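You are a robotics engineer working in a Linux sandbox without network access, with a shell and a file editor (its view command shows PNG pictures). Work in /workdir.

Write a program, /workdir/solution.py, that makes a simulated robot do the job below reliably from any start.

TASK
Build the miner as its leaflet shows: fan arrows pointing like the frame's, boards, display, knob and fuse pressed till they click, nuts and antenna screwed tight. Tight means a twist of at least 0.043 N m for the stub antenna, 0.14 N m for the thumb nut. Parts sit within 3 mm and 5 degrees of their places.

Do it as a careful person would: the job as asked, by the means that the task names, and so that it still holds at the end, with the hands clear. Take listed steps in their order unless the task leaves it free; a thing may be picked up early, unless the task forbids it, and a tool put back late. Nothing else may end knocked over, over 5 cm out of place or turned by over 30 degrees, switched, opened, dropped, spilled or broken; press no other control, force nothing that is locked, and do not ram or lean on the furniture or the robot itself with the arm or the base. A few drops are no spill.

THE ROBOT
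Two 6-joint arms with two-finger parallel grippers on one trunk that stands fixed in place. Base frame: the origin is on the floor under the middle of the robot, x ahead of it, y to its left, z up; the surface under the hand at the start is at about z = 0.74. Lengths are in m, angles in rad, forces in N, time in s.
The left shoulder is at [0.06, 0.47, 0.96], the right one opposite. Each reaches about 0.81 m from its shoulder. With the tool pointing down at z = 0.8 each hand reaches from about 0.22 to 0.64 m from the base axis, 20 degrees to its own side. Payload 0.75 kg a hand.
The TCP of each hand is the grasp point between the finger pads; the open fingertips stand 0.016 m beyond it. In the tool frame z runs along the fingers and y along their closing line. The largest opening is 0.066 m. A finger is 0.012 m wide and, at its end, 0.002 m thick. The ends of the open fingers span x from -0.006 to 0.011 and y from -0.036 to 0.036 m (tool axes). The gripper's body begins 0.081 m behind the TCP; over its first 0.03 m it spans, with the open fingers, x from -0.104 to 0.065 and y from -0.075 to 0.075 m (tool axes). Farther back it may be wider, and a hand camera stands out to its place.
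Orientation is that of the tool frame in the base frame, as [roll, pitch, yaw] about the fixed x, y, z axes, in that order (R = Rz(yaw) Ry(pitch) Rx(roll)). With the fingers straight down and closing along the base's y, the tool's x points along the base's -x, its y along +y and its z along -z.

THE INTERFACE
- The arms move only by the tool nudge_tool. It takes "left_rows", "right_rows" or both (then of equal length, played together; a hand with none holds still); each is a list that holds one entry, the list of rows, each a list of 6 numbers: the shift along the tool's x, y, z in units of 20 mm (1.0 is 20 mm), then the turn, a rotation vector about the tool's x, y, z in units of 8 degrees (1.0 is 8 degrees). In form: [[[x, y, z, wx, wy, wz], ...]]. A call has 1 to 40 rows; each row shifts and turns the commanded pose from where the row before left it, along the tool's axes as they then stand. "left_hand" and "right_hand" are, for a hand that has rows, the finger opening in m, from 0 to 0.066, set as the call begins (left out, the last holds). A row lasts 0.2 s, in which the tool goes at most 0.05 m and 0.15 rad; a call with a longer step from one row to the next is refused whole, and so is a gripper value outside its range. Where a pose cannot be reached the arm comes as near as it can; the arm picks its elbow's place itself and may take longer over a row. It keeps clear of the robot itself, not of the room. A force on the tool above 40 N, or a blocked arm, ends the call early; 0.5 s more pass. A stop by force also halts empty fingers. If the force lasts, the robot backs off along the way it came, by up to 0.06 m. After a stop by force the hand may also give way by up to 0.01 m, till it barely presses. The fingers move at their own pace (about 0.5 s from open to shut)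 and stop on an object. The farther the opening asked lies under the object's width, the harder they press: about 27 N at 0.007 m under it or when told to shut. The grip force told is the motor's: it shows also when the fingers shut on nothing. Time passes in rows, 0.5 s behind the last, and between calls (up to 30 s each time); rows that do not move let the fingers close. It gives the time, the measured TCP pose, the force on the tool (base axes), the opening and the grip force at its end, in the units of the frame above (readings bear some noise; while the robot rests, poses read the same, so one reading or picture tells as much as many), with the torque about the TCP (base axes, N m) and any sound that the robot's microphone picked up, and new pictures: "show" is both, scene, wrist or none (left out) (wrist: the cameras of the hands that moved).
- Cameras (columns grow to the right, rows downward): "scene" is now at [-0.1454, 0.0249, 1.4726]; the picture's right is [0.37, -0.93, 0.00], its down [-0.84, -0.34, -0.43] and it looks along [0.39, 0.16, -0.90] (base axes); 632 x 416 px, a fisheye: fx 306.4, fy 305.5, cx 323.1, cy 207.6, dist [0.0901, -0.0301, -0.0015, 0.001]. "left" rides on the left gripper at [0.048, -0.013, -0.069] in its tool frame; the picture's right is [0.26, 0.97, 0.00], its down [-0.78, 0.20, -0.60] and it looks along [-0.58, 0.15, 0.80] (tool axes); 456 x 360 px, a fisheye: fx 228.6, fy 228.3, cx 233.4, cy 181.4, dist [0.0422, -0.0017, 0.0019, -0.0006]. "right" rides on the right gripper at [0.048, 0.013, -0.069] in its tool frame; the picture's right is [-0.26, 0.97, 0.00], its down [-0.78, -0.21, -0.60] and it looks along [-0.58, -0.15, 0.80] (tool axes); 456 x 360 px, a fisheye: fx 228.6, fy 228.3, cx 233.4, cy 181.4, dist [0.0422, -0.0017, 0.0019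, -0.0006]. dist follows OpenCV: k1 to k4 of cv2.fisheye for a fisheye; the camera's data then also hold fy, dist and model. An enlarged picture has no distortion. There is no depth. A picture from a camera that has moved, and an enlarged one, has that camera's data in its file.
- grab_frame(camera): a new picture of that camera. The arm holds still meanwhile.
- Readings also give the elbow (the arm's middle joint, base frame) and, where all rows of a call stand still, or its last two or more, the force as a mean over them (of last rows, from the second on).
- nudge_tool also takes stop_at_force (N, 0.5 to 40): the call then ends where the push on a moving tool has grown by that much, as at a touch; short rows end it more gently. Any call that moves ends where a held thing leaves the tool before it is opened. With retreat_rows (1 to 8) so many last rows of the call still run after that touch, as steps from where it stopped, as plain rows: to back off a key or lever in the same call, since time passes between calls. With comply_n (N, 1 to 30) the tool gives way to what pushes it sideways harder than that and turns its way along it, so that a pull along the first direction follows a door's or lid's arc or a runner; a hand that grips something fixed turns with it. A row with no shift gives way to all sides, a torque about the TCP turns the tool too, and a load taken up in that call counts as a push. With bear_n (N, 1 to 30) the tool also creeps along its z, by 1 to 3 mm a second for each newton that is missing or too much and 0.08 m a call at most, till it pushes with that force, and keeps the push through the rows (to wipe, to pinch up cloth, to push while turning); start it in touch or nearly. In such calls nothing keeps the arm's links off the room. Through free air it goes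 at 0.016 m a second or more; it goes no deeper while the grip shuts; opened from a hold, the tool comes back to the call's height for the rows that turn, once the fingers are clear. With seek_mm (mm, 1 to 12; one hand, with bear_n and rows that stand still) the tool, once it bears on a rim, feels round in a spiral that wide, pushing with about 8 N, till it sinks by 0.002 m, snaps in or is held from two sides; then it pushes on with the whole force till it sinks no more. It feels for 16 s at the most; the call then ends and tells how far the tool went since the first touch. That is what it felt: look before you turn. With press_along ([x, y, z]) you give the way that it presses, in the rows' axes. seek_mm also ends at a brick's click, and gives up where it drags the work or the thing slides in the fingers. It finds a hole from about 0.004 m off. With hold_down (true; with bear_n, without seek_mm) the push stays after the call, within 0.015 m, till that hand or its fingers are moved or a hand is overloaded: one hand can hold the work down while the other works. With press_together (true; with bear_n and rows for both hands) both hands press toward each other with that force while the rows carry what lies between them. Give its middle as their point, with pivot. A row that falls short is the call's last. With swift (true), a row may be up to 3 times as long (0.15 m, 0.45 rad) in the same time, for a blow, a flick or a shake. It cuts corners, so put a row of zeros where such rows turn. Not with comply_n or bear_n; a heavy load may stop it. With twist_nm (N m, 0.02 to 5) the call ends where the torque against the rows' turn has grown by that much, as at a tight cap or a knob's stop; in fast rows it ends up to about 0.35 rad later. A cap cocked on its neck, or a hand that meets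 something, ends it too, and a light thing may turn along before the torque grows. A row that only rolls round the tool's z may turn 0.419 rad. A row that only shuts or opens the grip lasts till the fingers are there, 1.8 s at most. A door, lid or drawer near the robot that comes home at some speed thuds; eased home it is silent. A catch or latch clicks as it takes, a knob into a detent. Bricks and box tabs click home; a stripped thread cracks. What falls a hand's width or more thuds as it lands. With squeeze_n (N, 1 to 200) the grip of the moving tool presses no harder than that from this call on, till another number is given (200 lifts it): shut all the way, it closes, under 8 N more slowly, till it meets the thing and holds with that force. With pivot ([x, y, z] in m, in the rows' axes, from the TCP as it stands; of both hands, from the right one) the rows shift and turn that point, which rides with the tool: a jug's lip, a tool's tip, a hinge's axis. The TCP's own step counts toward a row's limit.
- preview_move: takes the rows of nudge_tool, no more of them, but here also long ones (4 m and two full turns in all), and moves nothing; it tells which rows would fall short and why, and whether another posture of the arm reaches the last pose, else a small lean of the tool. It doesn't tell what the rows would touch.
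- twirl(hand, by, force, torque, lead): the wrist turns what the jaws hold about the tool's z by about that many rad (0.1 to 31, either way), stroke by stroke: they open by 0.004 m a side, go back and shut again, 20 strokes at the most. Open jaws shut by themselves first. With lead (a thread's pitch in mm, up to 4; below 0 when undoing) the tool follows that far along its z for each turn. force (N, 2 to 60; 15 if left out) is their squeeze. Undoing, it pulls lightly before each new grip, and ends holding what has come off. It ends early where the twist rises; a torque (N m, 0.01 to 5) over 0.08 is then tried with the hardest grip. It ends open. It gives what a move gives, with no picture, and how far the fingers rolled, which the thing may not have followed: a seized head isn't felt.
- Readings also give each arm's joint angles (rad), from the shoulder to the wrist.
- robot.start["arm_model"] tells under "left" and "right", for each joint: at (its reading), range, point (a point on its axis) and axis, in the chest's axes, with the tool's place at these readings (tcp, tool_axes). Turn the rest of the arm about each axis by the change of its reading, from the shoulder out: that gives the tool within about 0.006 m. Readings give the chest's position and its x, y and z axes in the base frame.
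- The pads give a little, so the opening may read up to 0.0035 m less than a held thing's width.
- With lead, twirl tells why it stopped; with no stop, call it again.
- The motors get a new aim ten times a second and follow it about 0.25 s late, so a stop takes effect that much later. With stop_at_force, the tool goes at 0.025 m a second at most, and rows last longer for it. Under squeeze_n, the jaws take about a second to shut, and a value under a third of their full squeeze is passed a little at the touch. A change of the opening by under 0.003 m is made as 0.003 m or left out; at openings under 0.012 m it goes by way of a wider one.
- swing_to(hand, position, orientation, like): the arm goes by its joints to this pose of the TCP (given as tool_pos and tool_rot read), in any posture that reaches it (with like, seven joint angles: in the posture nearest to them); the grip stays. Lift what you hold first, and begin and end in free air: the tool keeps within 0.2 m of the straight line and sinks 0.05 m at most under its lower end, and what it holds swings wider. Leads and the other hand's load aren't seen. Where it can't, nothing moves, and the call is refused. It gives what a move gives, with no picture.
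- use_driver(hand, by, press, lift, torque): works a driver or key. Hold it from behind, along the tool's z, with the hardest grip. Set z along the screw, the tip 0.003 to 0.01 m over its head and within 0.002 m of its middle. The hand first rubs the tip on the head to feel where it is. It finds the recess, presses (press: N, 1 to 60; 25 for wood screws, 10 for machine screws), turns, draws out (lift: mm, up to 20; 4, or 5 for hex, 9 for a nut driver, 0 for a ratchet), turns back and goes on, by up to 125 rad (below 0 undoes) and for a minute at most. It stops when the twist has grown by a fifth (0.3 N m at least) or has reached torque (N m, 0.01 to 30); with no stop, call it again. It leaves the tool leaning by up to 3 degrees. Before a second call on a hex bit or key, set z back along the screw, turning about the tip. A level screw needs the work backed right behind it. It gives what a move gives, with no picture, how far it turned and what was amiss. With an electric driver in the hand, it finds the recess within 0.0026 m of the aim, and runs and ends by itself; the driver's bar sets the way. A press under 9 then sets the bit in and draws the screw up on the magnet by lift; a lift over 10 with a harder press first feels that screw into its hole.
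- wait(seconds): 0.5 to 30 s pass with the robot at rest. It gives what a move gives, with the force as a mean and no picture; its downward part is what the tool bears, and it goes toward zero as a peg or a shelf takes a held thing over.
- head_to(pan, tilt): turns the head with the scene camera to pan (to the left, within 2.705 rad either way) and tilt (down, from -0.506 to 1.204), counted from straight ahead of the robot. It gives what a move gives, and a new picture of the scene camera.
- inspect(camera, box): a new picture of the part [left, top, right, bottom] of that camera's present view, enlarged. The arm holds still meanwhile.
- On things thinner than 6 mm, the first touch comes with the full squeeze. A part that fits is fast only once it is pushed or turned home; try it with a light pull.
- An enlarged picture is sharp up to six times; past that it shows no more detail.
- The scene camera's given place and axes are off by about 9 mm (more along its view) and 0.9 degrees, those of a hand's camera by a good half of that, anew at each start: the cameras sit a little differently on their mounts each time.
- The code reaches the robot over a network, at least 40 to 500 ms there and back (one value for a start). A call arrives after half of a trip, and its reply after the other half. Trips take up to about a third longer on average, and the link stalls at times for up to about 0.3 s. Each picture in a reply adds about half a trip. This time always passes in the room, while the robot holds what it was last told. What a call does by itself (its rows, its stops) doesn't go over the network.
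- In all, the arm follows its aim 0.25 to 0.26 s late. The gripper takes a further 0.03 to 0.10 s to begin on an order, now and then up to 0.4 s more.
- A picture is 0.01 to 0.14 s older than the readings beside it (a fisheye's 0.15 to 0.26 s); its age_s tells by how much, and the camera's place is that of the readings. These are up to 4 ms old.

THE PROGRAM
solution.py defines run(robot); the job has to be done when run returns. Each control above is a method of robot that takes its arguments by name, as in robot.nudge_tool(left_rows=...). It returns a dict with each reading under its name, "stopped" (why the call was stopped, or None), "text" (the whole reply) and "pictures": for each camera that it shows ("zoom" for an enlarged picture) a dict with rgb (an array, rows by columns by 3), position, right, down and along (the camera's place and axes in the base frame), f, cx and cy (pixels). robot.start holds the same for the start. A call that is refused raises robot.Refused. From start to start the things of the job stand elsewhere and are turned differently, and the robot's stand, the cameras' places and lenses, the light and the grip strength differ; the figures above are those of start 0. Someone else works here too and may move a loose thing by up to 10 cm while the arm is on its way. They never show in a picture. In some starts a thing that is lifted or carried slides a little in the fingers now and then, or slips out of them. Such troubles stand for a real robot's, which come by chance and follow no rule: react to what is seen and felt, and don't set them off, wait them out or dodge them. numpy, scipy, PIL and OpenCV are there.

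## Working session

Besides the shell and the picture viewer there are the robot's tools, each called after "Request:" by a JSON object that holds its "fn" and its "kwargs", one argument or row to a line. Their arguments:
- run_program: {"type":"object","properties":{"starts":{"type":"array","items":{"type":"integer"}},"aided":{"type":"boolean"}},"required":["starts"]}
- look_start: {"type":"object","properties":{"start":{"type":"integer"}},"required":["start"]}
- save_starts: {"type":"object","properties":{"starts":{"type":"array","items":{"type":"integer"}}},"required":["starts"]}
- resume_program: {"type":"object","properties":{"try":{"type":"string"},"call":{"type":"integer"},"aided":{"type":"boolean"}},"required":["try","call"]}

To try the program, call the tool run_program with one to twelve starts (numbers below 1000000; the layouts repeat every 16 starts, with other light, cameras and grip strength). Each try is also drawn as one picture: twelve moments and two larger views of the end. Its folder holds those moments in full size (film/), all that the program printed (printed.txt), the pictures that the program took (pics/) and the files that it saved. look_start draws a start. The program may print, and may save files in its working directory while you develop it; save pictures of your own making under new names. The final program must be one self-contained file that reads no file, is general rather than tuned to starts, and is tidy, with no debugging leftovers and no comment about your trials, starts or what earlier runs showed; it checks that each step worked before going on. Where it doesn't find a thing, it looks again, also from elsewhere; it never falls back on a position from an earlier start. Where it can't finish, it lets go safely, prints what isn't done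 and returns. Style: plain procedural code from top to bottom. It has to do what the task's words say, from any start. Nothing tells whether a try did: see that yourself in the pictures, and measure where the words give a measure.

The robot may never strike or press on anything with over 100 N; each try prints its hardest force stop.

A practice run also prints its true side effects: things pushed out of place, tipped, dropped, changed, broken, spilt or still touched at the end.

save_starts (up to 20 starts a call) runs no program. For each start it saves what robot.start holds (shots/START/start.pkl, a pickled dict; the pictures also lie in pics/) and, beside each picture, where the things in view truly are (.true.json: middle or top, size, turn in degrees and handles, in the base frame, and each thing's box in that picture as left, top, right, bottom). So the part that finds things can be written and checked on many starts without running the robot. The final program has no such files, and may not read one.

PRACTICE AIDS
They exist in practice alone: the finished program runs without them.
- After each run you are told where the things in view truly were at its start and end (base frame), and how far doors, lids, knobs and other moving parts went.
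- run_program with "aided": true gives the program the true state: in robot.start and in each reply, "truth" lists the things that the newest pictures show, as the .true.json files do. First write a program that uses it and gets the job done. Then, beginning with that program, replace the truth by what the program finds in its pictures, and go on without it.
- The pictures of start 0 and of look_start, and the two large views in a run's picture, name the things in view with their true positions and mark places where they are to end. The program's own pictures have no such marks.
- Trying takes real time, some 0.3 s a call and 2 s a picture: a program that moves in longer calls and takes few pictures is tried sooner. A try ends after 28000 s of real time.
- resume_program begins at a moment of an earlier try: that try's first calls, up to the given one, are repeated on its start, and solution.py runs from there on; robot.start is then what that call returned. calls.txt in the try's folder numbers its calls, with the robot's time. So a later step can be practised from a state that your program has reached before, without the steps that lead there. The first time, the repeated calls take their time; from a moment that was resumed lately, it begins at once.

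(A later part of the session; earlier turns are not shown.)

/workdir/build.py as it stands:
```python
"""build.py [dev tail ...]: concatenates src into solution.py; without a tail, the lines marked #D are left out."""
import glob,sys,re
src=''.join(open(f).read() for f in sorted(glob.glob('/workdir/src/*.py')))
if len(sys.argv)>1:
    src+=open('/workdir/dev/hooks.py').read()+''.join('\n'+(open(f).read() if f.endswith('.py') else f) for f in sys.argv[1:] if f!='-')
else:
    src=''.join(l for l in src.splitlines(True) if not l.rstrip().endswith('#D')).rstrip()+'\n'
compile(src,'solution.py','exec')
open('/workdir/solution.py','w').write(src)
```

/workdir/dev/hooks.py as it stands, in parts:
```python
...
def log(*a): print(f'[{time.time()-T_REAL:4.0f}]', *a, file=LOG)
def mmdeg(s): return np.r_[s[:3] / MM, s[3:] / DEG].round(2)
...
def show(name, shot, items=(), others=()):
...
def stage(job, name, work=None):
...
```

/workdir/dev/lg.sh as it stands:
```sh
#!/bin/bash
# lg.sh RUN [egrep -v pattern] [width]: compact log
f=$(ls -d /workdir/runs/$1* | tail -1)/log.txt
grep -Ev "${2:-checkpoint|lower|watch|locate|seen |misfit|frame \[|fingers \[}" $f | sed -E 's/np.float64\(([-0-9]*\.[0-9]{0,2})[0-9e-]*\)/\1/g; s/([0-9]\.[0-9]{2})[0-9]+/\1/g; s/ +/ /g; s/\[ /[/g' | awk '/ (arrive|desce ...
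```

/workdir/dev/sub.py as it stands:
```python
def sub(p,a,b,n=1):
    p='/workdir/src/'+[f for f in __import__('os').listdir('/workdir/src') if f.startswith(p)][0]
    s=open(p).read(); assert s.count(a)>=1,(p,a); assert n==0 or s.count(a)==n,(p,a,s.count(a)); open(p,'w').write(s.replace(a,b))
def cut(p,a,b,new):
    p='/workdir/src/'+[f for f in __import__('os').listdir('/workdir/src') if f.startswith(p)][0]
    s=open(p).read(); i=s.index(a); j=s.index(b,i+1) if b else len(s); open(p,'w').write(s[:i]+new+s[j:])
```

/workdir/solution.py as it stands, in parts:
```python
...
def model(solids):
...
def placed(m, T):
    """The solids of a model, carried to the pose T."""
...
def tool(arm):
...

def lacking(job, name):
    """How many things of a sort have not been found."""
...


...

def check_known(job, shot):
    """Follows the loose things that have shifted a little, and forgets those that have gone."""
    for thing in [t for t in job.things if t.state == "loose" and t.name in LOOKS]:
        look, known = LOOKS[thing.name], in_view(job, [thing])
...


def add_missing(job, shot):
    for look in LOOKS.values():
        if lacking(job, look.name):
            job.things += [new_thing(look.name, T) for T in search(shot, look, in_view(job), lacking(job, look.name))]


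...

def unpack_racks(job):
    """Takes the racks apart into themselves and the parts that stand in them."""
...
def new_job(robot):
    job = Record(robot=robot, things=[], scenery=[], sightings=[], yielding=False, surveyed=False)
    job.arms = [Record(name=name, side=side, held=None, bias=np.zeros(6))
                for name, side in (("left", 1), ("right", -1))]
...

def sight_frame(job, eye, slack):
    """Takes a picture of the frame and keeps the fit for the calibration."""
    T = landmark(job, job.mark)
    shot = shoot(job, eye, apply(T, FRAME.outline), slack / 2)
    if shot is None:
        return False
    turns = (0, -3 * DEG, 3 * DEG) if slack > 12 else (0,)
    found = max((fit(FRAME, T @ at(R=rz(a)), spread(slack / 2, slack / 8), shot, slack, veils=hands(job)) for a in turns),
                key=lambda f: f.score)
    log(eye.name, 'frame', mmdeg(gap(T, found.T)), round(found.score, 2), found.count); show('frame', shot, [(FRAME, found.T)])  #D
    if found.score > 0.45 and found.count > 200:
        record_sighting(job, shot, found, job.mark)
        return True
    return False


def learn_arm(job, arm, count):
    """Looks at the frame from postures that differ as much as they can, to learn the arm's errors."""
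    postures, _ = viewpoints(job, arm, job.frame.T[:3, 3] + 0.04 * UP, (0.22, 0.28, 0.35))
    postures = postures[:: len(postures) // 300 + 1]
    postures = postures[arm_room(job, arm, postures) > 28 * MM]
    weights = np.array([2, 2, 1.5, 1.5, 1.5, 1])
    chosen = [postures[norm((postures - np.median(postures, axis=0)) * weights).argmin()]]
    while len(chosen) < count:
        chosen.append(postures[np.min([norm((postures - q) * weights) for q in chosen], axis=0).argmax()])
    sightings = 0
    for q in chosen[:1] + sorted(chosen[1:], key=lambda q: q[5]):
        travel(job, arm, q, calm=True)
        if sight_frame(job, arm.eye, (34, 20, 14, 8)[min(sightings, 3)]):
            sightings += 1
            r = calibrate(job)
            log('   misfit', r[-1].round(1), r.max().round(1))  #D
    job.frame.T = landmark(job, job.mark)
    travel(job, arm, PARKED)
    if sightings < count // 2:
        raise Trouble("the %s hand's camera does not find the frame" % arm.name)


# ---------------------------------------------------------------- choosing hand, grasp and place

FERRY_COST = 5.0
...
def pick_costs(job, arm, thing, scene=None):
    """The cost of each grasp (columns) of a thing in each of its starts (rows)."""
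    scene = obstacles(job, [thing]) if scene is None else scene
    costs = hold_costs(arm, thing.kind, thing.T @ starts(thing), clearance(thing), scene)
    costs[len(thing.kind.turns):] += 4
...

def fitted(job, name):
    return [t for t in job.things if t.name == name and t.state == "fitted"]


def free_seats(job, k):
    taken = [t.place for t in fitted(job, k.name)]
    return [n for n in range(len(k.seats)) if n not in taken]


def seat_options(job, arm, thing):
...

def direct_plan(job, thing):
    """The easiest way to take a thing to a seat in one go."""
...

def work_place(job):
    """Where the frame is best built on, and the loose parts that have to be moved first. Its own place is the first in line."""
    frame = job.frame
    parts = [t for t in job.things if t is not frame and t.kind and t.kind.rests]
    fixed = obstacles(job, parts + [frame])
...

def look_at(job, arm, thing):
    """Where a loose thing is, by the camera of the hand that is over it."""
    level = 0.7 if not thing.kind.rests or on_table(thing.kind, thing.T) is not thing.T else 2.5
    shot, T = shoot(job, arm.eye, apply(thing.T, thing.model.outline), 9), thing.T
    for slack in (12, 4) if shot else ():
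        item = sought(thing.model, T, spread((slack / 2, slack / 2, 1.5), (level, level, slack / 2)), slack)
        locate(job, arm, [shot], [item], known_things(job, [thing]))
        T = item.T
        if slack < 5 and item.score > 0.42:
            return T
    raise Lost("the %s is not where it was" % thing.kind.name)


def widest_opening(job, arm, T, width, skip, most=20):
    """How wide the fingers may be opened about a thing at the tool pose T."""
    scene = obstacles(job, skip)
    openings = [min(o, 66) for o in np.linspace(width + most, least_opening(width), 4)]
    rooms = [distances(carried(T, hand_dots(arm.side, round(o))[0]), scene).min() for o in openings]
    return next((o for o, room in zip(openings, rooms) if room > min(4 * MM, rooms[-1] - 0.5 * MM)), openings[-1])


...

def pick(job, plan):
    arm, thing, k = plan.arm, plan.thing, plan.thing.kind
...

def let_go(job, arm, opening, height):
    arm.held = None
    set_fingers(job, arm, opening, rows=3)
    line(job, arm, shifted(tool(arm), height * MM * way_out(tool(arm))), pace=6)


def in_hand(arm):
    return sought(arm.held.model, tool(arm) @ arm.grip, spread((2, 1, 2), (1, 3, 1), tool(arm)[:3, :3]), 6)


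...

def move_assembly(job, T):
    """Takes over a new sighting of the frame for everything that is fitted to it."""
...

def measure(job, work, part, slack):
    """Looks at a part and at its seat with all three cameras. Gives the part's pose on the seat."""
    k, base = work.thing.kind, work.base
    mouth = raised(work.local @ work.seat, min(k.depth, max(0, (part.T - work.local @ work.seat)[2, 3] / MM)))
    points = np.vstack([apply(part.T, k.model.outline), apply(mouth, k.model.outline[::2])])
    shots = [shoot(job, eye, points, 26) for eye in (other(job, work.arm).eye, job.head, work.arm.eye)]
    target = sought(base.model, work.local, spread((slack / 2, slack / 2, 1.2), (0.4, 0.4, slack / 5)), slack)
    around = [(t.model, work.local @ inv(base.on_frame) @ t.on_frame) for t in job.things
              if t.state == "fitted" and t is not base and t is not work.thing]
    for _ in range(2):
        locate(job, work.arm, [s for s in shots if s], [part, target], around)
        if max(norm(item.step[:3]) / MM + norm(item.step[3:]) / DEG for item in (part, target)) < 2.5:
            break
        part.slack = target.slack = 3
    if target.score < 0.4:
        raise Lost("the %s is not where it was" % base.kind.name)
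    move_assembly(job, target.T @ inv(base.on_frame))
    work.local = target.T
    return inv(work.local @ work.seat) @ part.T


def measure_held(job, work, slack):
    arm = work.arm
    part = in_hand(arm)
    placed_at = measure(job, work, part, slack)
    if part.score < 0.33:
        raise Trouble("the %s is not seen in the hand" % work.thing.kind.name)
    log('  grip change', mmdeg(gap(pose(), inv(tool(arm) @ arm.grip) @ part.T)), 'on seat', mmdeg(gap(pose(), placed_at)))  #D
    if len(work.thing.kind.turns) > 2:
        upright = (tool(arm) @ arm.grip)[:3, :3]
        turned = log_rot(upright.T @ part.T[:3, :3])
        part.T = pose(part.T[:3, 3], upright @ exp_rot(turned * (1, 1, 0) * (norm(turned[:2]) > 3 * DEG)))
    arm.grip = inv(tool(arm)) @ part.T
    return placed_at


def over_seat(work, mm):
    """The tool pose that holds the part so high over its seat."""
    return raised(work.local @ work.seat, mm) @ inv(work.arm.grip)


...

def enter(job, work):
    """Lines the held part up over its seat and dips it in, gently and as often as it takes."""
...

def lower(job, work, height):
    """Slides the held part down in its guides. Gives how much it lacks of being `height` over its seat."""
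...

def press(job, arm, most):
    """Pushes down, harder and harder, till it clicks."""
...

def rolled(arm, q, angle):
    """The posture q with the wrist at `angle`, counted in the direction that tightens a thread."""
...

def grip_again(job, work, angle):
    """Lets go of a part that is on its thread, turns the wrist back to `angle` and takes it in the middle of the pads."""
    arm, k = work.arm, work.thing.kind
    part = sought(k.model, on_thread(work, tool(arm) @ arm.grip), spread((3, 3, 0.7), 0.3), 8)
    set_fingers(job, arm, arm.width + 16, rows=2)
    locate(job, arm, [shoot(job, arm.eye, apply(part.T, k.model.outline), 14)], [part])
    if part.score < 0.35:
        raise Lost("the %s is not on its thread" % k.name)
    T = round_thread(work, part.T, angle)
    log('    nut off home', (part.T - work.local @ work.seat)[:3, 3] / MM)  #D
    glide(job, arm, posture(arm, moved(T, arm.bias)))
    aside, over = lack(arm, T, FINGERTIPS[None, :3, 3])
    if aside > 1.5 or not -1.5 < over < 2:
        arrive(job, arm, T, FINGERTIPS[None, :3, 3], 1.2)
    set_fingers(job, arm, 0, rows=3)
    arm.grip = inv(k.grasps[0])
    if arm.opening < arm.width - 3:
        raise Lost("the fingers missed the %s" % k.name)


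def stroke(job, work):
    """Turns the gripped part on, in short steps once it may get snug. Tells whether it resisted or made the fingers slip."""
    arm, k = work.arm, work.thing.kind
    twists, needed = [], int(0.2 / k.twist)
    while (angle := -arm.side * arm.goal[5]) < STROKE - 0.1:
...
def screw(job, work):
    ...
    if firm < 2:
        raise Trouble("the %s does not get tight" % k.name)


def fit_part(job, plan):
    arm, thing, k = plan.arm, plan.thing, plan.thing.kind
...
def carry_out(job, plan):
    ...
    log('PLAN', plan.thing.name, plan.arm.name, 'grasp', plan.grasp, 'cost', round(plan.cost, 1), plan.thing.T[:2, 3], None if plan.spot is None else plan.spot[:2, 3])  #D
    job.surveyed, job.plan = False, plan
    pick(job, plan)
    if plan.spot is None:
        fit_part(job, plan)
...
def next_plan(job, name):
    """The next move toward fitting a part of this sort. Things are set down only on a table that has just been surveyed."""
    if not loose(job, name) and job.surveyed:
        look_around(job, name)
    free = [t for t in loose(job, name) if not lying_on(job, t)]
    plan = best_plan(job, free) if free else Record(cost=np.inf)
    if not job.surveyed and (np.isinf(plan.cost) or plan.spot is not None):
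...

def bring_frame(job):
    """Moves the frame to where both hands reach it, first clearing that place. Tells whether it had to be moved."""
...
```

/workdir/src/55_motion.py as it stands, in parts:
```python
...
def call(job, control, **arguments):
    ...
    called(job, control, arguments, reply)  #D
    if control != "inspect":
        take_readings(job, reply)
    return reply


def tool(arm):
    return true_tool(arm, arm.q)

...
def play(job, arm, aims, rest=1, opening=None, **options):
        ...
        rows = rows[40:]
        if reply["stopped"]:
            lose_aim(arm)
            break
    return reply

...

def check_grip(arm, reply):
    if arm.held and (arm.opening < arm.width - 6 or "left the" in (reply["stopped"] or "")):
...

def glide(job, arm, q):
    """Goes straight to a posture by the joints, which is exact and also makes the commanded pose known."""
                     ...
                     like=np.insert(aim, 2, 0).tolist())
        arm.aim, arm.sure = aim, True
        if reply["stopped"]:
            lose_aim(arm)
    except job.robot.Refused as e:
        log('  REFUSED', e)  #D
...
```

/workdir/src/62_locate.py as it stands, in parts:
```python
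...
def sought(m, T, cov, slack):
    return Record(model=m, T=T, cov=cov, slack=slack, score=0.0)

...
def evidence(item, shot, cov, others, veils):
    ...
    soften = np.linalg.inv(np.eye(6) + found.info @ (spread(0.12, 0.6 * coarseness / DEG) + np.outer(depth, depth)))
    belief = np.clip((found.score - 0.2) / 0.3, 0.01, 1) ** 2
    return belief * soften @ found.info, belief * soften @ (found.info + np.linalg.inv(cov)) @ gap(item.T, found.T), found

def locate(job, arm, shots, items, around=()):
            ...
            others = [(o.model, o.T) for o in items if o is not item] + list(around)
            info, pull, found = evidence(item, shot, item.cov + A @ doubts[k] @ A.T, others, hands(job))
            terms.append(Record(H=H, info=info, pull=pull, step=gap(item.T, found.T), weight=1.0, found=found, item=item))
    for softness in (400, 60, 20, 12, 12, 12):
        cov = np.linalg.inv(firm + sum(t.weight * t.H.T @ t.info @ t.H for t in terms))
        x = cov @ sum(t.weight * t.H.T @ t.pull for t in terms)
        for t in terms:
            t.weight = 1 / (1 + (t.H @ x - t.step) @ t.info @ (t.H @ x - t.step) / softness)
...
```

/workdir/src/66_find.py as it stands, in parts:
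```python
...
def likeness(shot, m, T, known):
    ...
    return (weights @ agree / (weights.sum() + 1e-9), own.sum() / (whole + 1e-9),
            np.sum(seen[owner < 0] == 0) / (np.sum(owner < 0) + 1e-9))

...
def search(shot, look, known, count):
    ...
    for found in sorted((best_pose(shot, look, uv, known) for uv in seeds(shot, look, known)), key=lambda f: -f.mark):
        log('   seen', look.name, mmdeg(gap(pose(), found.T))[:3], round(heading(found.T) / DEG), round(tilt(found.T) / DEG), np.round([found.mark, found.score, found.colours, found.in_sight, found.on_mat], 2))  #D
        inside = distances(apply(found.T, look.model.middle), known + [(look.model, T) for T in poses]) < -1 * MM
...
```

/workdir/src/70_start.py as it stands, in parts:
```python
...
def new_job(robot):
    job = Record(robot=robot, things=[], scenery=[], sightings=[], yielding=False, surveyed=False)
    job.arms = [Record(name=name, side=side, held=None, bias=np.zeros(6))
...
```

```bash
cd /workdir; for s in 44 46; do dev/lg.sh 064_start$s 'checkpoint|watch|seen|lower' 150 | grep -A4 -E "PLAN (side|fan g|hash)" | grep -E "PLAN|locate 0 .* [lr]:[^ ]*$|gripped" | awk '/PLAN/{n=0} /locate/{if(n++)next} {print}'; done; dev/lg.sh 064_start46 'checkpoint|watch|seen|lower' 150 | sed -n '/^\[540/,/^\[593/p' | grep -v "locate 1" | tail -22
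```

```text
[303] PLAN fan guard left grasp 0 cost 0.0 [0.49 0.28] None
[305] locate 0 [-1. 1.45 0.38 0.56 0.27 0.06] l:0.82/509/w1.0
[307] gripped fan guard 1.2 of 2.5 33.1 [0.47 0.08 -0.51 -0.06 0.3 -0.1 ]
[325] PLAN fan guard left grasp 2 cost 0.4 [0.52 0.28] None
[329] locate 0 [-3.77 0.32 1.12 -0.32 -0.07 0.66] l:0.84/532/w1.0
[332] gripped fan guard 1.2 of 2.5 33.0 [-0.42 0.02 -0.01 0.11 -0.01 0.02]
[354] PLAN hash board left grasp 0 cost 0.0 [0.27 0.14] None
[355] locate 0 [-0.3 -0.16 -0.17 0.18 0.1 0.12] l:0.75/600/w1.0
[358] gripped hash board 0.7 of 1.7 33.1 [0.37 -0.14 -0.38 -0.13 0.12 -0.24]
[381] PLAN hash board left grasp 0 cost 0.0 [0.31 0.13] None
[385] locate 0 [-0.8 0.54 0.04 0.27 0.14 0.14] l:0.76/600/w1.0
[389] gripped hash board 0.7 of 1.7 32.8 [0.25 0.63 -0.13 0.34 -0.01 0.22]
[411] PLAN hash board left grasp 0 cost 0.0 [0.34 0.12] None
[416] locate 0 [-0.95 1.01 -0. 0.18 0.15 0.23] l:0.72/600/w1.0
[418] gripped hash board 0.7 of 1.7 32.8 [0.4 0.36 -0.02 -0.13 -0.02 -0.28]
[499] PLAN side panel left grasp 0 cost 0.0 [0.55 0.28] None
[501] locate 0 [-6.06 2.09 1. -0.3 -1.18 1.07] l:0.82/600/w1.0
[503] gripped side panel 1.9 of 3.2 33.5 [0.49 -0.33 0.19 -0.24 -0.06 -0.15]
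[535] PLAN side panel left grasp 2 cost 0.8 [0.57 0.28] None
[539] locate 0 [-7.61 3. 0.77 -0.23 -1.46 1.39] l:0.83/600/w1.0
[542] gripped side panel 1.9 of 3.2 32.8 [0.35 0.28 0.3 -0.35 -0.03 0.4 ]
[310] PLAN fan guard left grasp 0 cost 0.0 [0.46 0.13] None
[312] locate 0 [-1.18 0.46 0.35 0.81 0.18 -0.21] l:0.80/528/w1.0
[314] gripped fan guard 1.3 of 2.5 28.2 [0.13 -0.2 0.24 -0.01 0.28 0.06]
[334] PLAN fan guard left grasp 2 cost 0.6 [0.49 0.13] None
[339] locate 0 [-4.7 1.05 0.86 0.41 0.21 -0.02] l:0.83/531/w1.0
[342] gripped fan guard 1.3 of 2.5 27.8 [0.07 0.81 1.09 -0.34 0.12 0.37]
[367] PLAN hash board left grasp 5 cost 0.0 [0.26 0.11] None
[370] locate 0 [-0.21 0.15 -0.12 -0.03 -0.11 -0.16] l:0.52/600/w1.0
[373] gripped hash board 0.8 of 1.7 27.9 [0.54 -0.6 -0.44 0.24 -0.13 -0.27]
[399] PLAN hash board left grasp 5 cost 0.0 [0.3 0.13] None
[401] locate 0 [-1.05 0.92 0.11 -0.06 0.18 -0.14] l:0.52/600/w1.0
[404] gripped hash board 0.8 of 1.7 27.9 [0.96 -0.9 0.35 0.08 -0.05 0.16]
[424] PLAN hash board left grasp 5 cost 0.2 [0.33 0.15] None
[426] locate 0 [-2.32 2.99 0.21 -0.04 0.11 -0.06] l:0.58/600/w1.0
[430] gripped hash board 0.8 of 1.7 27.8 [-0.97 0.6 -1.01 -0.06 -0.13 0.29]
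[505] PLAN side panel left grasp 0 cost 0.0 [0.51 0.14] None
[512] locate 0 [-7.55 1.2 1.07 -0.08 -0.49 -0.09] l:0.77/600/w1.0
[515] gripped side panel 1.9 of 3.2 27.8 [1.21 0.76 -0.3 -0.27 -0.16 -0.02]
[540] PLAN side panel left grasp 2 cost 1.3 [0.54 0.14] None
[544] locate 0 [-9.96 2.83 1.07 0.26 -1.4 0.26] l:0.78/600/w1.0
[547] gripped side panel 1.9 of 3.2 28.0 [0.48 -0.09 -0. -0.05 0. -0.51]
[561] locate 0 [0.21 0.89 -0.8 -0.44 -0.36 -0.48] r:0.71/396/w0.6 s:0.52/64/w0.5 l:0.72/442/w0.6
[561] grip change [0.21 0.89 -0.81 -0.44 -0.36 -0.47] on seat [1.66 2.02 86.84 -0.44 -0.5 -0.46]
   a 1.0 1.0 0.9 0.6
[565] poke 0 (3.19, 74.50) [2.6 -3.9 7.5]
[567] locate 0 [-0.64 0.48 0.23 -0.11 2.38 -0.52] r:0.64/421/w0.9 s:0.59/49/w0.8 l:0.72/508/w0.1
[568] locate 0 [0.07 0.05 0.21 0.04 0.38 0.07] r:0.64/369/w1.0 s:0.66/47/w0.8 l:0.65/505/w0.2
[568] grip change [-0.57 0.53 0.45 -0.06 2.76 -0.45] on seat [2.12 -0.53 74.36 -0.45 2.29 -0.21]
[568] poked 2.20 -1.03
   a 1.7 1.7 1.0 0.7 0.6
[575] poke 1 (1.55, 75.23) [1.2 -1.3 5.7]
[578] locate 0 [-0.27 0.23 0.11 -0.04 1.6 -0.61] r:0.67/429/w0.8 s:0.73/21/w1.0 l:0.74/527/w0.0
[578] grip change [-0.27 0.23 0.11 -0.04 1.6 -0.61] on seat [1.63 -0.41 74.91 -0.16 1.42 -0.69]
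[578] poked 1.97 -1.40
   a 0.4
[581] poke 2 (1.55, 75.80) [2.1 -3.3 7.7]
[584] locate 0 [-2.87 -1.02 0.72 0.21 0.37 1.66] r:0.62/397/w0.2 s:0.00/0/w1.0 l:0.74/534/w0.4
[584] locate 0 [-2.55 -0.13 -0.32 0. 1.73 0.28] r:0.70/460/w0.7 s:0.00/5/w1.0 l:0.75/532/w0.8
[585] grip change [-5.41 -1.15 0.42 0.24 2.1 1.94] on seat [-6.2 -2.79 76.08 0.1 1.86 1.85]
[585] poked 7.74 0.22
   a 0.7 0.6 0.5
[590] poke 3 (0.91, 75.87) [0.5 -0.6 2.3]
[593] locate 0 [-0.87 -0.16 -0.8 -0.09 0.88 -0.09] r:0.65/434/w0.9 s:0.00/0/w1.0 l:0.74/534/w0.9
```

```bash
cd /workdir; cat > /tmp/e.py <<'EOF'
exec(open('/workdir/dev/sub.py').read())
# --- motion
sub('55','''    if control != "inspect":
        take_readings(job, reply)
    return reply
''','''    if control != "inspect":
        take_readings(job, reply)
        job.clicks += "snap" in reply["text"] or "click" in reply["text"]
        for arm in job.arms if reply["stopped"] else ():
            lose_aim(arm)
    return reply
''')
sub('55','''        if reply["stopped"]:
            lose_aim(arm)
            break
''','''        if reply["stopped"]:
            break
''')
sub('55','''        arm.aim, arm.sure = aim, True
        if reply["stopped"]:
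            lose_aim(arm)
''','''        if not reply["stopped"]:
            arm.aim, arm.sure = aim, True
''')
cut('55','def check_grip','def glide','''def check_grip(job, reply):
    for arm in job.arms:
        if arm.held and (arm.opening < max(arm.width - 6, 0.35) or "left the" in (reply["stopped"] or "")):
            thing, arm.held = arm.held, None
            job.things = [t for t in job.things if t is not thing]
            raise Trouble("the %s has slipped from the %s hand" % (thing.name, arm.name))


''')
sub('55','check_grip(arm, ','check_grip(job, ',0)
sub('70','sightings=[], ','sightings=[], clicks=0, ')
# --- locate
sub('62','return Record(model=m, T=T, cov=cov','return Record(model=m, prior=T, T=T, cov=cov')
sub('62','''    belief = np.clip((found.score - 0.2) / 0.3, 0.01, 1) ** 2
''','''    belief = np.clip((found.score - 0.2) / 0.3, 0.01, 1) ** 2 * min(found.count * coarseness / 1.5, 1)
''')
sub('62','''            info, pull, found = evidence(item, shot, item.cov + A @ doubts[k] @ A.T, others, hands(job))
            terms.append(Record(H=H, info=info, pull=pull, step=gap(item.T, found.T), weight=1.0, found=found, item=item))
    for softness in (400, 60, 20, 12, 12, 12):
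        cov = np.linalg.inv(firm + sum(t.weight * t.H.T @ t.info @ t.H for t in terms))
        x = cov @ sum(t.weight * t.H.T @ t.pull for t in terms)
''','''            cov = item.cov + A @ doubts[k] @ A.T
            info, pull, found = evidence(item, shot, cov, others, hands(job))
            surprise = gap(item.prior, found.T) @ np.linalg.solve(np.eye(6) + info @ cov, info) @ gap(item.prior, found.T)
            terms.append(Record(H=H, info=info, pull=pull, step=gap(item.T, found.T), weight=1 / (1 + surprise / 6),
                                found=found, item=item))
    back = np.concatenate([gap(item.T, item.prior) for item in items] + [np.zeros(6 * len(shots))])
    for softness in (100, 30, 15, 12, 12, 12):
        x = np.linalg.solve(firm + sum(t.weight * t.H.T @ t.info @ t.H for t in terms),
                            firm @ back + sum(t.weight * t.H.T @ t.pull for t in terms))
''')
EOF
python3 /tmp/e.py; sed -n '/^class Trouble/,/^def turn/p' src/10_math.py; sed -n 1,22p src/10_math.py
```

```text
class Trouble(Exception):
    """A step did not work."""


class Lost(Trouble):
    """A thing is not where it was last seen."""


class Slip(Lost):
    """A part has left the hand that held it."""


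# ---------------------------------------------------------------- poses

def turn(axis, angle):
from functools import lru_cache
from itertools import permutations
from types import SimpleNamespace as Record

import cv2
import numpy as np
from scipy.linalg import block_diag
from scipy.spatial.transform import Rotation

MM = 0.001
DEG = np.pi / 180
TABLE = 0.74
UP = np.array([0.0, 0.0, 1.0])


class Trouble(Exception):
    """A step did not work."""


class Lost(Trouble):
    """A thing is not where it was last seen."""
```

```bash
cd /workdir; cat > /tmp/e.py <<'EOF'
exec(open('/workdir/dev/sub.py').read())
cut('10','class Trouble','# ---------------------------------------------------------------- poses','''class Trouble(Exception):
    """A step did not work, and may be tried again after a fresh look."""


class Stuck(Exception):
    """The job cannot go on."""


''')
# ---------------- stock
sub('66','np.sum(seen[owner < 0] == 0) / (np.sum(owner < 0) + 1e-9))','(np.sum(seen[owner < 0] == 0) + 10) / (np.sum(owner < 0) + 10))')
sub('68','''    for thing in [t for t in job.things if t.state == "loose" and t.name in LOOKS]:''','''    for thing in [t for t in job.things if t.state == "loose" and t.name in LOOKS and not t.rack]:''')
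sub('68','''def add_missing(job, shot):
    for look in LOOKS.values():
        if lacking(job, look.name):
            job.things += [new_thing(look.name, T) for T in search(shot, look, in_view(job), lacking(job, look.name))]
''','''def racked(job, rack):
    return [t for t in job.things if t.rack is rack]


def move_group(group, T):
    """Takes over a new pose of the first of some things that stand together on the table."""
    change = pose((*T[:2, 3], TABLE), rz(heading(T))) @ inv(group[0].T)
    for thing in group:
        thing.T = change @ thing.T


def check_group(job, shot, group):
    """Follows things that stand together, as the miner's or a rack's do, if they have been pushed elsewhere."""
    origin, known = group[0].T, in_view(job, group)
    look = looks_of("", model([s for t in group for s in placed(t.model, inv(origin) @ t.T)]), "", 0, 0, (0, 0, 0), 120, enough=0.42)
    found = judged(shot, look, slid(shot, look, origin, 12, known)[1], known)
    if found.mark < look.enough:
        found = max(found, best_pose(shot, look, pixels(shot, origin[:3, 3]), known), key=lambda f: f.mark)
    log('  group', group[0].name, mmdeg(gap(origin, found.T)), found.mark)  #D
    if found.mark > 0.3 and norm(apply(found.T, look.model.outline) - apply(origin, look.model.outline)).max() > 6 * MM:
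        move_group(group, found.T)
        job.doubt = 10


def add_missing(job, shot):
    for look in LOOKS.values():
        for T in search(shot, look, in_view(job), lacking(job, look.name)) if lacking(job, look.name) else ():
            job.things.append(new_thing(look.name, T))
            if look.name in RACKED:
                unpack(job, job.things[-1])


def unpack(job, rack):
    """Takes a rack apart into itself and the parts that stand in it."""
    rack.model, parts = RACKED[rack.name]
    rack.T, rack.state = pose((*rack.T[:2, 3], TABLE), rz(heading(rack.T))), "fixed"
    for name, T in parts:
        job.things.append(new_thing(name, rack.T @ T))
        job.things[-1].rack = rack
''')
sub('68','''    check_known(job, shot)
    add_missing''','''    groups = [[rack] + racked(job, rack) for rack in job.things if rack.state == "fixed"]
    for group in filter(None, groups + [miner(job)]):
        check_group(job, shot, group)
    check_known(job, shot)
    add_missing''')
sub('68','''def lacking(job, name):''','''def fitted(job, name):
    return [t for t in job.things if t.name == name and t.state == "fitted"]


def miner(job):
    return fitted(job, "frame") + [t for t in job.things if t.state == "fitted" and t.name != "frame"]


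def lacking(job, name):''')
cut('68','def unpack_racks',None,'')
cut('72','def fitted','def free_seats','')
sub('72','''    scene = obstacles(job, [thing]) if scene is None else scene
''','''    if thing.state == "held":
        return np.where((np.arange(len(thing.kind.grasps)) == arm.grasp) & (arm.held is thing), 0, np.inf)[None]
    scene = obstacles(job, [thing]) if scene is None else scene
''')
sub('72','def work_place(job):','def work_place(job, frame):')
sub('72','''    frame = job.frame
''','')
# ---------------- start
sub('70','sightings=[], clicks=0, ','sightings=[], clicks=0, doubt=4, ')
sub('70','held=None, ','held=None, grasp=0, ')
cut('70','def sight_frame',None,'''def sight_frame(job, eye, slack):
    """Takes a picture of the frame and keeps the fit for the calibration. Gives its pose in the camera's axes, or None."""
    T = landmark(job, job.mark)
    shot = shoot(job, eye, apply(T, FRAME.outline), slack / 2)
    if shot is None:
        return None
    turns = (0, -3 * DEG, 3 * DEG) if slack > 12 else (0,)
    found = max((fit(FRAME, T @ at(R=rz(a)), spread(slack / 2, slack / 8), shot, slack, veils=hands(job)) for a in turns),
                key=lambda f: f.score)
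    log(eye.name, 'frame', mmdeg(gap(T, found.T)), round(found.score, 2), found.count); show('frame', shot, [(FRAME, found.T)])  #D
    if found.score < 0.45 or found.count < 200:
        return None
    record_sighting(job, shot, found, job.mark)
    r = calibrate(job)
    log('   misfit', r[-1].round(1), r.max().round(1))  #D
    return inv(shot.T) @ found.T


def learn_arm(job, arm, count):
    """Looks at the frame from postures that differ as much as they can. Tells whether it was seen from most of them."""
    postures, _ = viewpoints(job, arm, landmark(job, job.mark)[:3, 3] + 0.04 * UP, (0.22, 0.28, 0.35))
    postures = postures[:: len(postures) // 300 + 1]
    postures = postures[arm_room(job, arm, postures) > 28 * MM]
    weights = np.array([2, 2, 1.5, 1.5, 1.5, 1])
    chosen = [postures[norm((postures - np.median(postures, axis=0)) * weights).argmin()]]
    while len(chosen) < count:
        chosen.append(postures[np.min([norm((postures - q) * weights) for q in chosen], axis=0).argmax()])
    known, sightings = sum(s.eye is arm.eye and s.mark is not None for s in job.sightings), 0
    for q in chosen[:1] + sorted(chosen[1:], key=lambda q: q[5]):
        travel(job, arm, q, calm=True)
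        sightings += sight_frame(job, arm.eye, (34, 20, 14, 8)[min(min(known, 1) + sightings, 3)]) is not None
    travel(job, arm, PARKED)
    return sightings >= count / 2


def learn_errors(job, frame, views):
    """Takes the frame, where it now stands, as a landmark for calibrating arms and cameras."""
    park(job)
    job.mark, earlier = add_landmark(job, frame.T), list(job.sightings)
    before = sight_frame(job, job.head, 12)
    after = sight_frame(job, job.head, 12) if before is not None and all(learn_arm(job, arm, views) for arm in job.arms) else None
    if after is None or norm(gap(before, after) / np.r_[2 * MM, 2 * MM, 12 * MM, [1.5 * DEG] * 3]) > 1.5:
        job.sightings = earlier
        calibrate(job)
        raise Trouble("the frame has not stayed where it was seen")
    frame.T = landmark(job, job.mark)
''')
# ---------------- handling
cut('75','def look_at','def widest_opening','''def look_at(job, arm, thing):
    """Where a loose thing is, by the camera of the hand that is over it."""
    k = thing.kind
    height, level = (1.5, 0.7) if thing.rack or on_table(k, thing.T) is not thing.T else (3.5, 6)
    shot, T = shoot(job, arm.eye, apply(thing.T, thing.model.outline), 9), thing.T
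    for slack in (12, 4) if shot else ():
        item = sought(thing.model, T, spread((slack / 2, slack / 2, height), (level, level, slack / 2)), slack)
        locate(job, arm, [shot], [item], known_things(job, [thing]))
        T = item.T
        if slack < 5 and item.score > 0.42:
            turned = T @ at(R=rz(np.pi))
            return turned if k.name == "fan" and fits_better(shot, k.model, T, turned, hands(job)) else T
    shot = None if thing.rack else shoot(job, arm.eye, thing.T[:3, 3], 120)
    if shot:
        forget(job, thing)
        add_missing(job, sort_colours(shot))
    raise Trouble("the %s is not where it was" % k.name)


''')
cut('75','def pick(job','def let_go','''def take_hold(job, plan):
    """Brings a hand to a loose thing and shuts the fingers on it."""
    arm, thing, k = plan.arm, plan.thing, plan.thing.kind
    grasp, width, height = k.grasps[plan.grasp], k.widths[plan.grasp], clearance(thing)
    T = thing.T @ plan.start @ grasp
    over = posture(arm, shifted(T, height * MM * way_out(T)))
    make_way(job, arm, [over, posture(arm, T)])
    travel(job, arm, over, calm=True, opening=widest_opening(job, arm, true_tool(arm, over), width, [], 45))
    seen = look_at(job, arm, thing)
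    shift = gap(thing.T, seen)
    if thing.rack:
        move_group([thing.rack] + racked(job, thing.rack), shifted(thing.rack.T, shift[:3]))
    thing.T = on_table(k, seen)
    if len(k.turns) > 2:
        seen = pose(seen[:3, 3], rz(-shift[5]) @ thing.T[:3, :3])
    elif thing.rack:
        seen = pose(seen[:3, 3], rz(heading(seen)))
    T = seen @ plan.start @ grasp
    if norm(shift[3:]) > 45 * DEG or np.isinf(strain(arm, T)):
        raise Trouble("the %s lies otherwise than it seemed to" % k.name)
    askew = abs(np.sin(2 * heading(plan.start))) > 0.1 and len(k.turns) <= 2
    opening = widest_opening(job, arm, shifted(T, (thing.T - seen)[:3, 3]), width + 8 * askew, [thing])
    descend(job, arm, T, height - 15, opening)
    actual = gap(pose(), inv(T) @ tool(arm))
    set_fingers(job, arm, 0)
    log('  gripped', k.name, round(arm.opening, 1), 'of', width, arm.squeeze, mmdeg(actual))  #D
    if not max(width - 4.5, 0.35) < arm.opening < width + 1.5:
        let_go(job, arm, opening, height)
        raise Trouble("the fingers missed the %s" % k.name)
    arm.width, arm.grasp, arm.grip = width, plan.grasp, inv(grasp @ moved(pose(), actual * (1, 0, 1, 0, 1, 0)))


def pick(job, plan):
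    arm, thing = plan.arm, plan.thing
    take_hold(job, plan)
    arm.held, thing.state, thing.rack = thing, "held", None
    lift_clear(job, arm, 38)


def lift_clear(job, arm, least):
    """Raises a hand straight up, by `least` millimetres or as much more as it takes to be free."""
    heights = np.arange(least, 125, 12)
    postures = posture(arm, raised(true_tool(arm, arm.goal), heights))
    room = np.where(leeway(arm, postures) > -0.05, np.minimum(arm_room(job, arm, postures), 9 * MM), -np.inf)
    if heights[room.argmax()]:
        line(job, arm, raised(true_tool(arm, arm.goal), heights[room.argmax()]), pace=6)


def draw_rack(job, plan, shift):
    """Slides a rack over the table by one of the parts that stand in it."""
    arm, rack = plan.arm, plan.thing.rack
    take_hold(job, plan)
    start = tool(arm)
    line(job, arm, shifted(true_tool(arm, arm.goal), shift), pace=2.5)
    move_group([rack] + racked(job, rack), shifted(rack.T, (tool(arm) - start)[:3, 3]))
    let_go(job, arm, least_opening(arm.width), clearance(plan.thing))


''')
cut('75','def move_assembly','def over_seat','''def measure(job, work, part, slack):
    """Looks at a part and at its seat with all three cameras. Gives the part's pose on the seat."""
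    k, base = work.thing.kind, work.base
    mouth = raised(work.local @ work.seat, min(k.depth, max(0, (part.T - work.local @ work.seat)[2, 3] / MM)))
    points = np.vstack([apply(part.T, k.model.outline), apply(mouth, k.model.outline[::2])])
    shots = [shoot(job, eye, points, 26) for eye in (other(job, work.arm).eye, job.head, work.arm.eye)]
    others = [t for t in miner(job) if t is not work.thing]
    whole = model([s for t in others if t is base or t.kind.base == base.name for s in placed(t.model, inv(base.T) @ t.T)])
    around = [(t.model, t.T) for t in others if t is not base and t.kind.base != base.name]
    target = sought(whole, base.T, spread((slack / 3, slack / 3, 1), (0.3, 0.3, slack / 6)), slack)
    for _ in range(2):
        locate(job, work.arm, [s for s in shots if s], [part, target], around)
        if max(norm(item.step[:3]) / MM + norm(item.step[3:]) / DEG for item in (part, target)) < 2.5:
            break
        part.slack = target.slack = 3
    job.doubt = 4 if target.score > 0.36 else 10
    if target.score <= 0.36:
        raise Trouble("the %s is not where it was" % base.name)
    move_group(miner(job), target.T @ inv(base.on_frame))
    work.local = target.T
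    return inv(work.local @ work.seat) @ part.T


def measure_held(job, work):
    """Finds how the part sits in the hand, where it may have slid, and gives its pose on the seat."""
    arm, k = work.arm, work.thing.kind
    for looseness in (1, 3):
        part = in_hand(arm, looseness)
        placed_at = measure(job, work, part, job.doubt)
        if part.score > 0.5:
            break
    if part.score < 0.33:
        raise Trouble("the %s is not seen in the hand" % k.name)
    log('  grip change', mmdeg(gap(pose(), inv(tool(arm) @ arm.grip) @ part.T)), 'on seat', mmdeg(gap(pose(), placed_at)))  #D
    if len(k.turns) > 2:
        upright = (tool(arm) @ arm.grip)[:3, :3]
        turned = log_rot(upright.T @ part.T[:3, :3])
        part.T = pose(part.T[:3, 3], upright @ exp_rot(turned * (1, 1, 0) * (norm(turned[:2]) > 3 * DEG)))
    arm.grip = inv(tool(arm)) @ part.T
    return placed_at


''')
sub('75','''def in_hand(arm):
    return sought(arm.held.model, tool(arm) @ arm.grip, spread((2, 1, 2), (1, 3, 1), tool(arm)[:3, :3]), 6)
''','''def in_hand(arm, looseness=1):
    doubt = spread((2 * looseness, 1, 2 * looseness), (1, 3 * looseness, 1), tool(arm)[:3, :3])
    return sought(arm.held.model, tool(arm) @ arm.grip, doubt, 6 * looseness)
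''')
cut('75','def enter','def lower','''def dip_in(job, work, offset):
    """Lines the held part up over its seat and dips it in gently. Tells whether it is seen to have entered."""
    arm, k = work.arm, work.thing.kind
    gripping = k.push and k.depth < 20
    dip = 1.5 if gripping else 4.5 if k.depth > 20 else 3
    T = shifted(over_seat(work, k.depth + 2.5), offset)
    arrive(job, arm, T, apply(arm.grip, k.pins), 0.5)
    nudge(job, arm, ((T - tool(arm))[2, 3] / MM - 2.5 - dip) * UP)
    if gripping:
        bear(job, arm, arm.q, -9 * UP, rest=2)
    log('  poke', offset / MM, pin_errors(k, inv(work.local @ work.seat) @ tool(arm) @ arm.grip), arm.force)  #D
    aside, height = pin_errors(k, measure_held(job, work))
    log('  poked', aside, height - k.depth)  #D
    return aside < min(1.8, 0.2 + 0.8 * (k.depth - height)) and height < k.depth - 0.8


def goes_home(job, work):
    """Takes a part that has entered down to its seat, unless it is screwed there. Tells whether it got there."""
    k = work.thing.kind
    if k.twist:
        return True
    rest = lower(job, work, k.drop)
    return rest < 9 and press(job, work) if k.push else rest < 2.4


def insert(job, work):
    """Puts the held part in, feeling round for the place if it does not go in where it is seen to belong."""
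    arm, k = work.arm, work.thing.kind
    arm.bias = np.zeros(6)
    for attempt, radius in enumerate((0, 0, 0, 0, 0.8, 0.8, 0.8, 1.2, 1.2, 1.5, 1.5)):
        entered = dip_in(job, work, radius * MM * rz(2.4 * attempt)[0])
        if entered and goes_home(job, work):
            return
        line(job, arm, raised(true_tool(arm, arm.goal), (over_seat(work, k.depth + 7) - tool(arm))[2, 3] / MM), pace=5, calm=entered)
        if entered:
            measure_held(job, work)
    raise Trouble("the %s does not go in" % k.name)


''')
cut('75','def press','def rolled','''def press(job, work):
    """Pushes down, harder and harder, till it clicks. Tells whether it has."""
    arm, q = work.arm, work.arm.q.copy()
    for force in np.arange(10, work.thing.kind.push + 1, 6):
        sunk = posture(arm, raised(true_tool(arm, q), (tool(arm) - true_tool(arm, q))[2, 3] / MM))
        stopped = bear(job, arm, sunk, -force * UP, rest=2)["stopped"]
        log('  press', force, mmdeg(gap(true_tool(arm, q), tool(arm))), arm.force, job.clicks > work.clicks)  #D
        if stopped or job.clicks > work.clicks:
            break
    if arm.sure:
        arm.goal, arm.lead = posture(arm, raised(true_tool(arm, q), (tool(arm) - true_tool(arm, q))[2, 3] / MM)), np.zeros(6)
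        bear(job, arm, arm.goal, 0 * UP)
    return job.clicks > work.clicks


''')
cut('75','def grip_again','def stroke','''def grip_again(job, work, angle):
    """Lets go of a part that is on its thread, turns the wrist back to `angle` and takes it in the middle of the pads."""
    arm, k = work.arm, work.thing.kind
    for attempt in range(3):
        part = sought(k.model, on_thread(work, tool(arm) @ arm.grip), spread((3, 3, 0.7 + attempt), 0.3), 8 + 4 * attempt)
        set_fingers(job, arm, arm.width + 16, rows=2)
        shots = [shoot(job, eye, apply(part.T, k.model.outline), 14) for eye in (arm.eye, job.head)[:attempt + 1]]
        locate(job, arm, [s for s in shots if s], [part])
        if part.score < 0.35:
            continue
        T = round_thread(work, part.T, angle)
        log('    nut off home', (part.T - work.local @ work.seat)[:3, 3] / MM)  #D
        glide(job, arm, posture(arm, moved(T, arm.bias)))
        aside, over = lack(arm, T, FINGERTIPS[None, :3, 3])
        if aside > 1.5 or not -1.5 < over < 2:
            arrive(job, arm, T, FINGERTIPS[None, :3, 3], 1.2)
        set_fingers(job, arm, 0, rows=3)
        arm.grip = inv(k.grasps[0])
        if arm.opening > arm.width - 3:
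            return
    raise Trouble("the %s is not on its thread" % k.name)


''')
sub('75','''    arm.held = None
    stage(job, 'held', work)  #D
''','''    arm.held = None
    forget(job, work.thing)
    stage(job, 'held', work)  #D
''')
sub('75','''        raise Trouble("the %s does not get tight" % k.name)
''','''        raise Stuck("the %s does not get tight" % k.name)
    job.things.append(work.thing)
''')
cut('75','def fit_part',None,'''def leave_fitted(job, work):
    """Lets go of a part on its seat and looks whether it stays there."""
    arm, thing, k = work.arm, work.thing, work.thing.kind
    thing.T, thing.on_frame = work.base.T @ work.seat, work.base.on_frame @ work.seat
    thing.state, thing.place = "fitted", work.place
    let_go(job, arm, widest_opening(job, arm, over_seat(work, k.drop), arm.width, [thing], 12), max(clearance(thing), 40))
    part = sought(k.model, work.local @ work.seat, spread(2.5, 2), 7)
    placed_at = measure(job, work, part, 10 if k.twist else 4)
    log('  FITTED', k.name, mmdeg(gap(pose(), placed_at)), round(part.score, 2))  #D
    if not (k.push or k.twist) and part.score > 0.45 and max(pin_errors(k, placed_at)) > 2.7:
        thing.T, thing.state = part.T, "loose"
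        raise Trouble("the %s does not sit right" % k.name)


def fit_part(job, plan):
    arm, thing, k = plan.arm, plan.thing, plan.thing.kind
    base = fitted(job, k.base)[0]
    work = Record(arm=arm, thing=thing, base=base, local=base.T, place=plan.place, seat=k.seats[plan.place] @ plan.turned)
    busy = [posture(arm, over_seat(work, mm)) for mm in (k.depth + 12, 0, k.depth / 2, k.depth + 40)]
    make_way(job, arm, busy)
    travel(job, arm, posture(arm, over_seat(work, k.depth + 30)), pace=1.0, rest=0)
    line(job, arm, over_seat(work, k.depth + 14), pace=5, calm=True)
    watch(job, other(job, arm), apply(raised(work.local @ work.seat, k.depth + 5), k.pins), busy)
    work.clicks = job.clicks
    stage(job, 'hover', work)  #D
    measure_held(job, work)
    insert(job, work)
    if k.twist:
        screw(job, work)
    leave_fitted(job, work)
''')
# ---------------- job
sub('80','''    job.surveyed, job.plan = False, plan
    pick(job, plan)
''','''    job.surveyed = False
    if plan.thing.state == "loose":
        pick(job, plan)
''')
sub('80','''    if not loose(job, name) and job.surveyed:
        look_around(job, name)
    free = [t for t in loose(job, name) if not lying_on(job, t)]
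''','''    for held in [arm.held for arm in job.arms if arm.held]:
        return best_plan(job, [held]) if held.name == name else aside_plan(job, held)
    if not loose(job, name) and job.surveyed:
        look_around(job, name)
    free = [t for t in loose(job, name) if not lying_on(job, t)]
''')
cut('80','def bring_frame',None,'''def free_racks(job):
    """Draws a rack away from the robot's stand if the fingers could not get at all that is in it."""
    for rack in [t for t in job.things if t.state == "fixed" and len(racked(job, t)) > 1]:
        parts = racked(job, rack)
        lacks = STAND.high[0] + 37 * MM - min(t.T[0, 3] for t in parts)
        if lacks > 0:
            shifts = min(lacks + 6 * MM, 32 * MM) * np.array([(1, y, 0) for y in (0, 0.5, -0.5, 0.9, -0.9)])
            room = footprint_room(table_map(obstacles(job, [rack] + parts)[1:]), rack.model, shifted(rack.T, shifts))
            plan = easiest_pick(job, max(parts, key=lambda t: t.T[0, 3]))
            log('DRAW', rack.name, shifts[np.minimum(room, 10 * MM).argmax()] / MM, room / MM)  #D
            draw_rack(job, plan, shifts[np.minimum(room, 10 * MM).argmax()])


def find_frame(job):
    for held in [arm.held for arm in job.arms if arm.held]:
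        carry_out(job, aside_plan(job, held))
    if not job.surveyed:
        survey(job)
    look_around(job, "frame")
    if lacking(job, "frame"):
        raise Trouble("the frame is not to be found")
    return loose(job, "frame")[0]


def get_ready(job):
    """Learns the errors of arms and cameras, and then takes stock of the table."""
    frame = find_frame(job)
    for arm in job.arms:
        sight_fingers(job, arm)
    learn_errors(job, frame, 9)
    job.things = [frame]
    survey(job)
    for name in RACKED:
        look_around(job, name)
    stage(job, 'ready')  #D


def set_up_frame(job):
    """Brings the frame to where both hands reach it, first clearing that place."""
    frame = find_frame(job)
    free_racks(job)
    place, done = work_place(job, frame), []
    for thing in [t for part in place.first for t in lying_on(job, part) + [part]]:
        if not any(thing is t for t in done):
            carry_out(job, aside_plan(job, thing, [(MINER, place.T)]))
            done.append(thing)
    if place.new:
        carry_out(job, ferry_plan(job, frame, place.T[None], lambda spots, scene: np.zeros(1)))
    if norm((frame.T - landmark(job, job.mark))[:3, 3]) > 20 * MM:
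        learn_errors(job, frame, 4)
    frame.state = "fitted"
    stage(job, 'frame')  #D


def fit_all(job, k):
    while free_seats(job, k):
        carry_out(job, next_plan(job, k.name))
        stage(job, k.name.replace(' ', ''))  #D


def get_clear(job):
    """Takes the hands up from whatever they are at, opening those that pinch something without carrying it."""
    for arm in job.arms:
        if not arm.held and arm.squeeze > 5 and arm.opening > 0.35:
            set_fingers(job, arm, arm.opening + 10, rows=3)
        if not arm.sure:
            glide(job, arm, arm.goal)
        lift_clear(job, arm, 0)


def persevere(job, step, *arguments):
    """Does a step of the job. After each mishap it gets clear, takes a fresh look at the table and goes on from there."""
    for attempt in range(7):
        try:
            if attempt:
                get_clear(job)
                survey(job)
            return step(job, *arguments)
        except Trouble as trouble:
            job.trouble = trouble
            log('TROUBLE', trouble); stage(job, 'trouble')  #D
    raise Stuck(job.trouble)


def run(robot):
    job = new_job(robot)
    persevere(job, get_ready)
    persevere(job, set_up_frame)
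    for k in list(KINDS.values())[1:]:
        persevere(job, fit_all, k)
    park(job)
''')
sub('72','''def direct_plan(''','''def easiest_pick(job, thing):
    costs = np.array([pick_costs(job, arm, thing) for arm in job.arms])
    arm, start, g = np.unravel_index(costs.argmin(), costs.shape)
    if np.isinf(costs.min()):
        raise Trouble("no hand can take the %s" % thing.name)
    return Record(thing=thing, arm=job.arms[arm], grasp=g, start=starts(thing)[start])


def direct_plan(''')
EOF
python3 /tmp/e.py; sed -i "s/ 'seen ', //" dev/hooks.py; sed -i "s/^        log('   seen'/        if found.mark > 0.3: log('   seen'/" src/66_find.py; python3 build.py "run = guarded(run)"; python3 -m pyflakes solution.py 2>&1 | head; grep -n "job.frame\|Lost\|Slip" src/*.py; sed -n '/^def raised/,/^def gap/p;/^def shifted/,/^def raised/p' src/10_math.py
```

```text
python3.13: No module named pyflakes
def shifted(T, shift):
    return pose(T[..., :3, 3] + shift, T[..., :3, :3])


def raised(T, mm):
def raised(T, mm):
    return shifted(T, mm * MM * UP)


def gap(A, B):
```

```bash
cd /workdir; cat > /tmp/e.py <<'EOF'
exec(open('/workdir/dev/sub.py').read())
sub('10','return shifted(T, mm * MM * UP)','return shifted(T, np.multiply.outer(mm, MM * UP))')
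EOF
python3 /tmp/e.py; cat > dev/lint.py <<'EOF'
"""undefined and unused top-level names in solution.py"""
import ast,builtins,symtable,sys
src=open('/workdir/solution.py').read(); top=symtable.symtable(src,'s','exec')
defined={s.get_name() for s in top.get_symbols() if s.is_assigned() or s.is_imported() or s.is_namespace()}; used=set()
def walk(t):
    for s in t.get_symbols():
        if s.is_referenced() and (s.is_global() or t is top): used.add(s.get_name())
        if t is not top and t.get_type()=='function' and s.is_local() and not s.is_referenced() and not s.get_name().startswith(('_','.')) and not any(c.lookup(s.get_name()).is_free() for c in t.get_children() if s.get_name() in c.get_identifiers()): print('unused local',t.get_name(),s.get_name())
    for c in t.get_children(): walk(c)
walk(top)
print('undefined',sorted(used-defined-set(dir(builtins)))); print('unused',sorted(defined-used-{'run'}))
EOF
python3 build.py; python3 dev/lint.py; python3 build.py "run = guarded(run)"; grep -c "def persevere" solution.py
```

```text
unused local solid axes
unused local prism outline
unused local prism w
unused local rounded u
unused local rounded v
unused local rounded radius
unused local lathe u
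unused local lathe v
unused local lathe a
unused local lathe grow
unused local arrow colour
unused local arrow w
unused local arrow axes
unused local socket colour
unused local socket x
unused local socket y
unused local socket z0
unused local socket z1
unused local socket outer
unused local socket inner
unused local socket bevel
unused local placed R
unused local display_socket post_colour
unused local slide depth
unused local grasps width
unused local grasps x
unused local grasps y
unused local grasps z
unused local grasps leans
unused local grasps ahead
unused local grasps lying
unused local grasps fine
unused local glide e
unused local line pace
unused local panorama job
unused local panorama cell
unused local locate arm
unused local known_things skip
unused local route marks
unused local viewpoints job
unused local shades c
unused local best_pose small
unused local loose name
unused local fitted name
unused local forget thing
unused local racked rack
unused local sight_fingers m
unused local sight_frame r
unused local starts pivots
unused local free_seats taken
unused local lambda spots
unused local lambda scene
unused local work_costs seats
unused local work_costs plain
unused local work_costs costs
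unused local work_costs each
unused local widest_opening arm
unused local widest_opening T
unused local widest_opening scene
unused local measure points
unused local lying_on job
unused local lying_on above
unused local hindrances dots
unused local lambda spots
unused local lambda scene
undefined []
unused []
1
```

```bash
cd /workdir; sed -i '/unused local/d' dev/lint.py; cat > dev/ev.sh <<'EOF'
#!/bin/bash
# ev.sh RUN: one line of events per start
for d in /workdir/runs/$1*; do echo "== $(basename $d) L$(( ${d##*start} % 16 )) $(tail -1 $d/log.txt | cut -c1-6) fitted $(grep -c FITTED $d/log.txt) pokes $(grep -c poked $d/log.txt)"
grep -E "TROUBLE|ERROR|DRAW|REFUSED|gone|stopped|thud|crack|STUCK|HAND" $d/log.txt | sed -E 's/ +/ /g; s/; the commanded pose.*//; s/line [0-9]+, in //g' | cut -c1-${2:-190}; done
EOF
chmod +x dev/ev.sh
```

```text
(no output)
```

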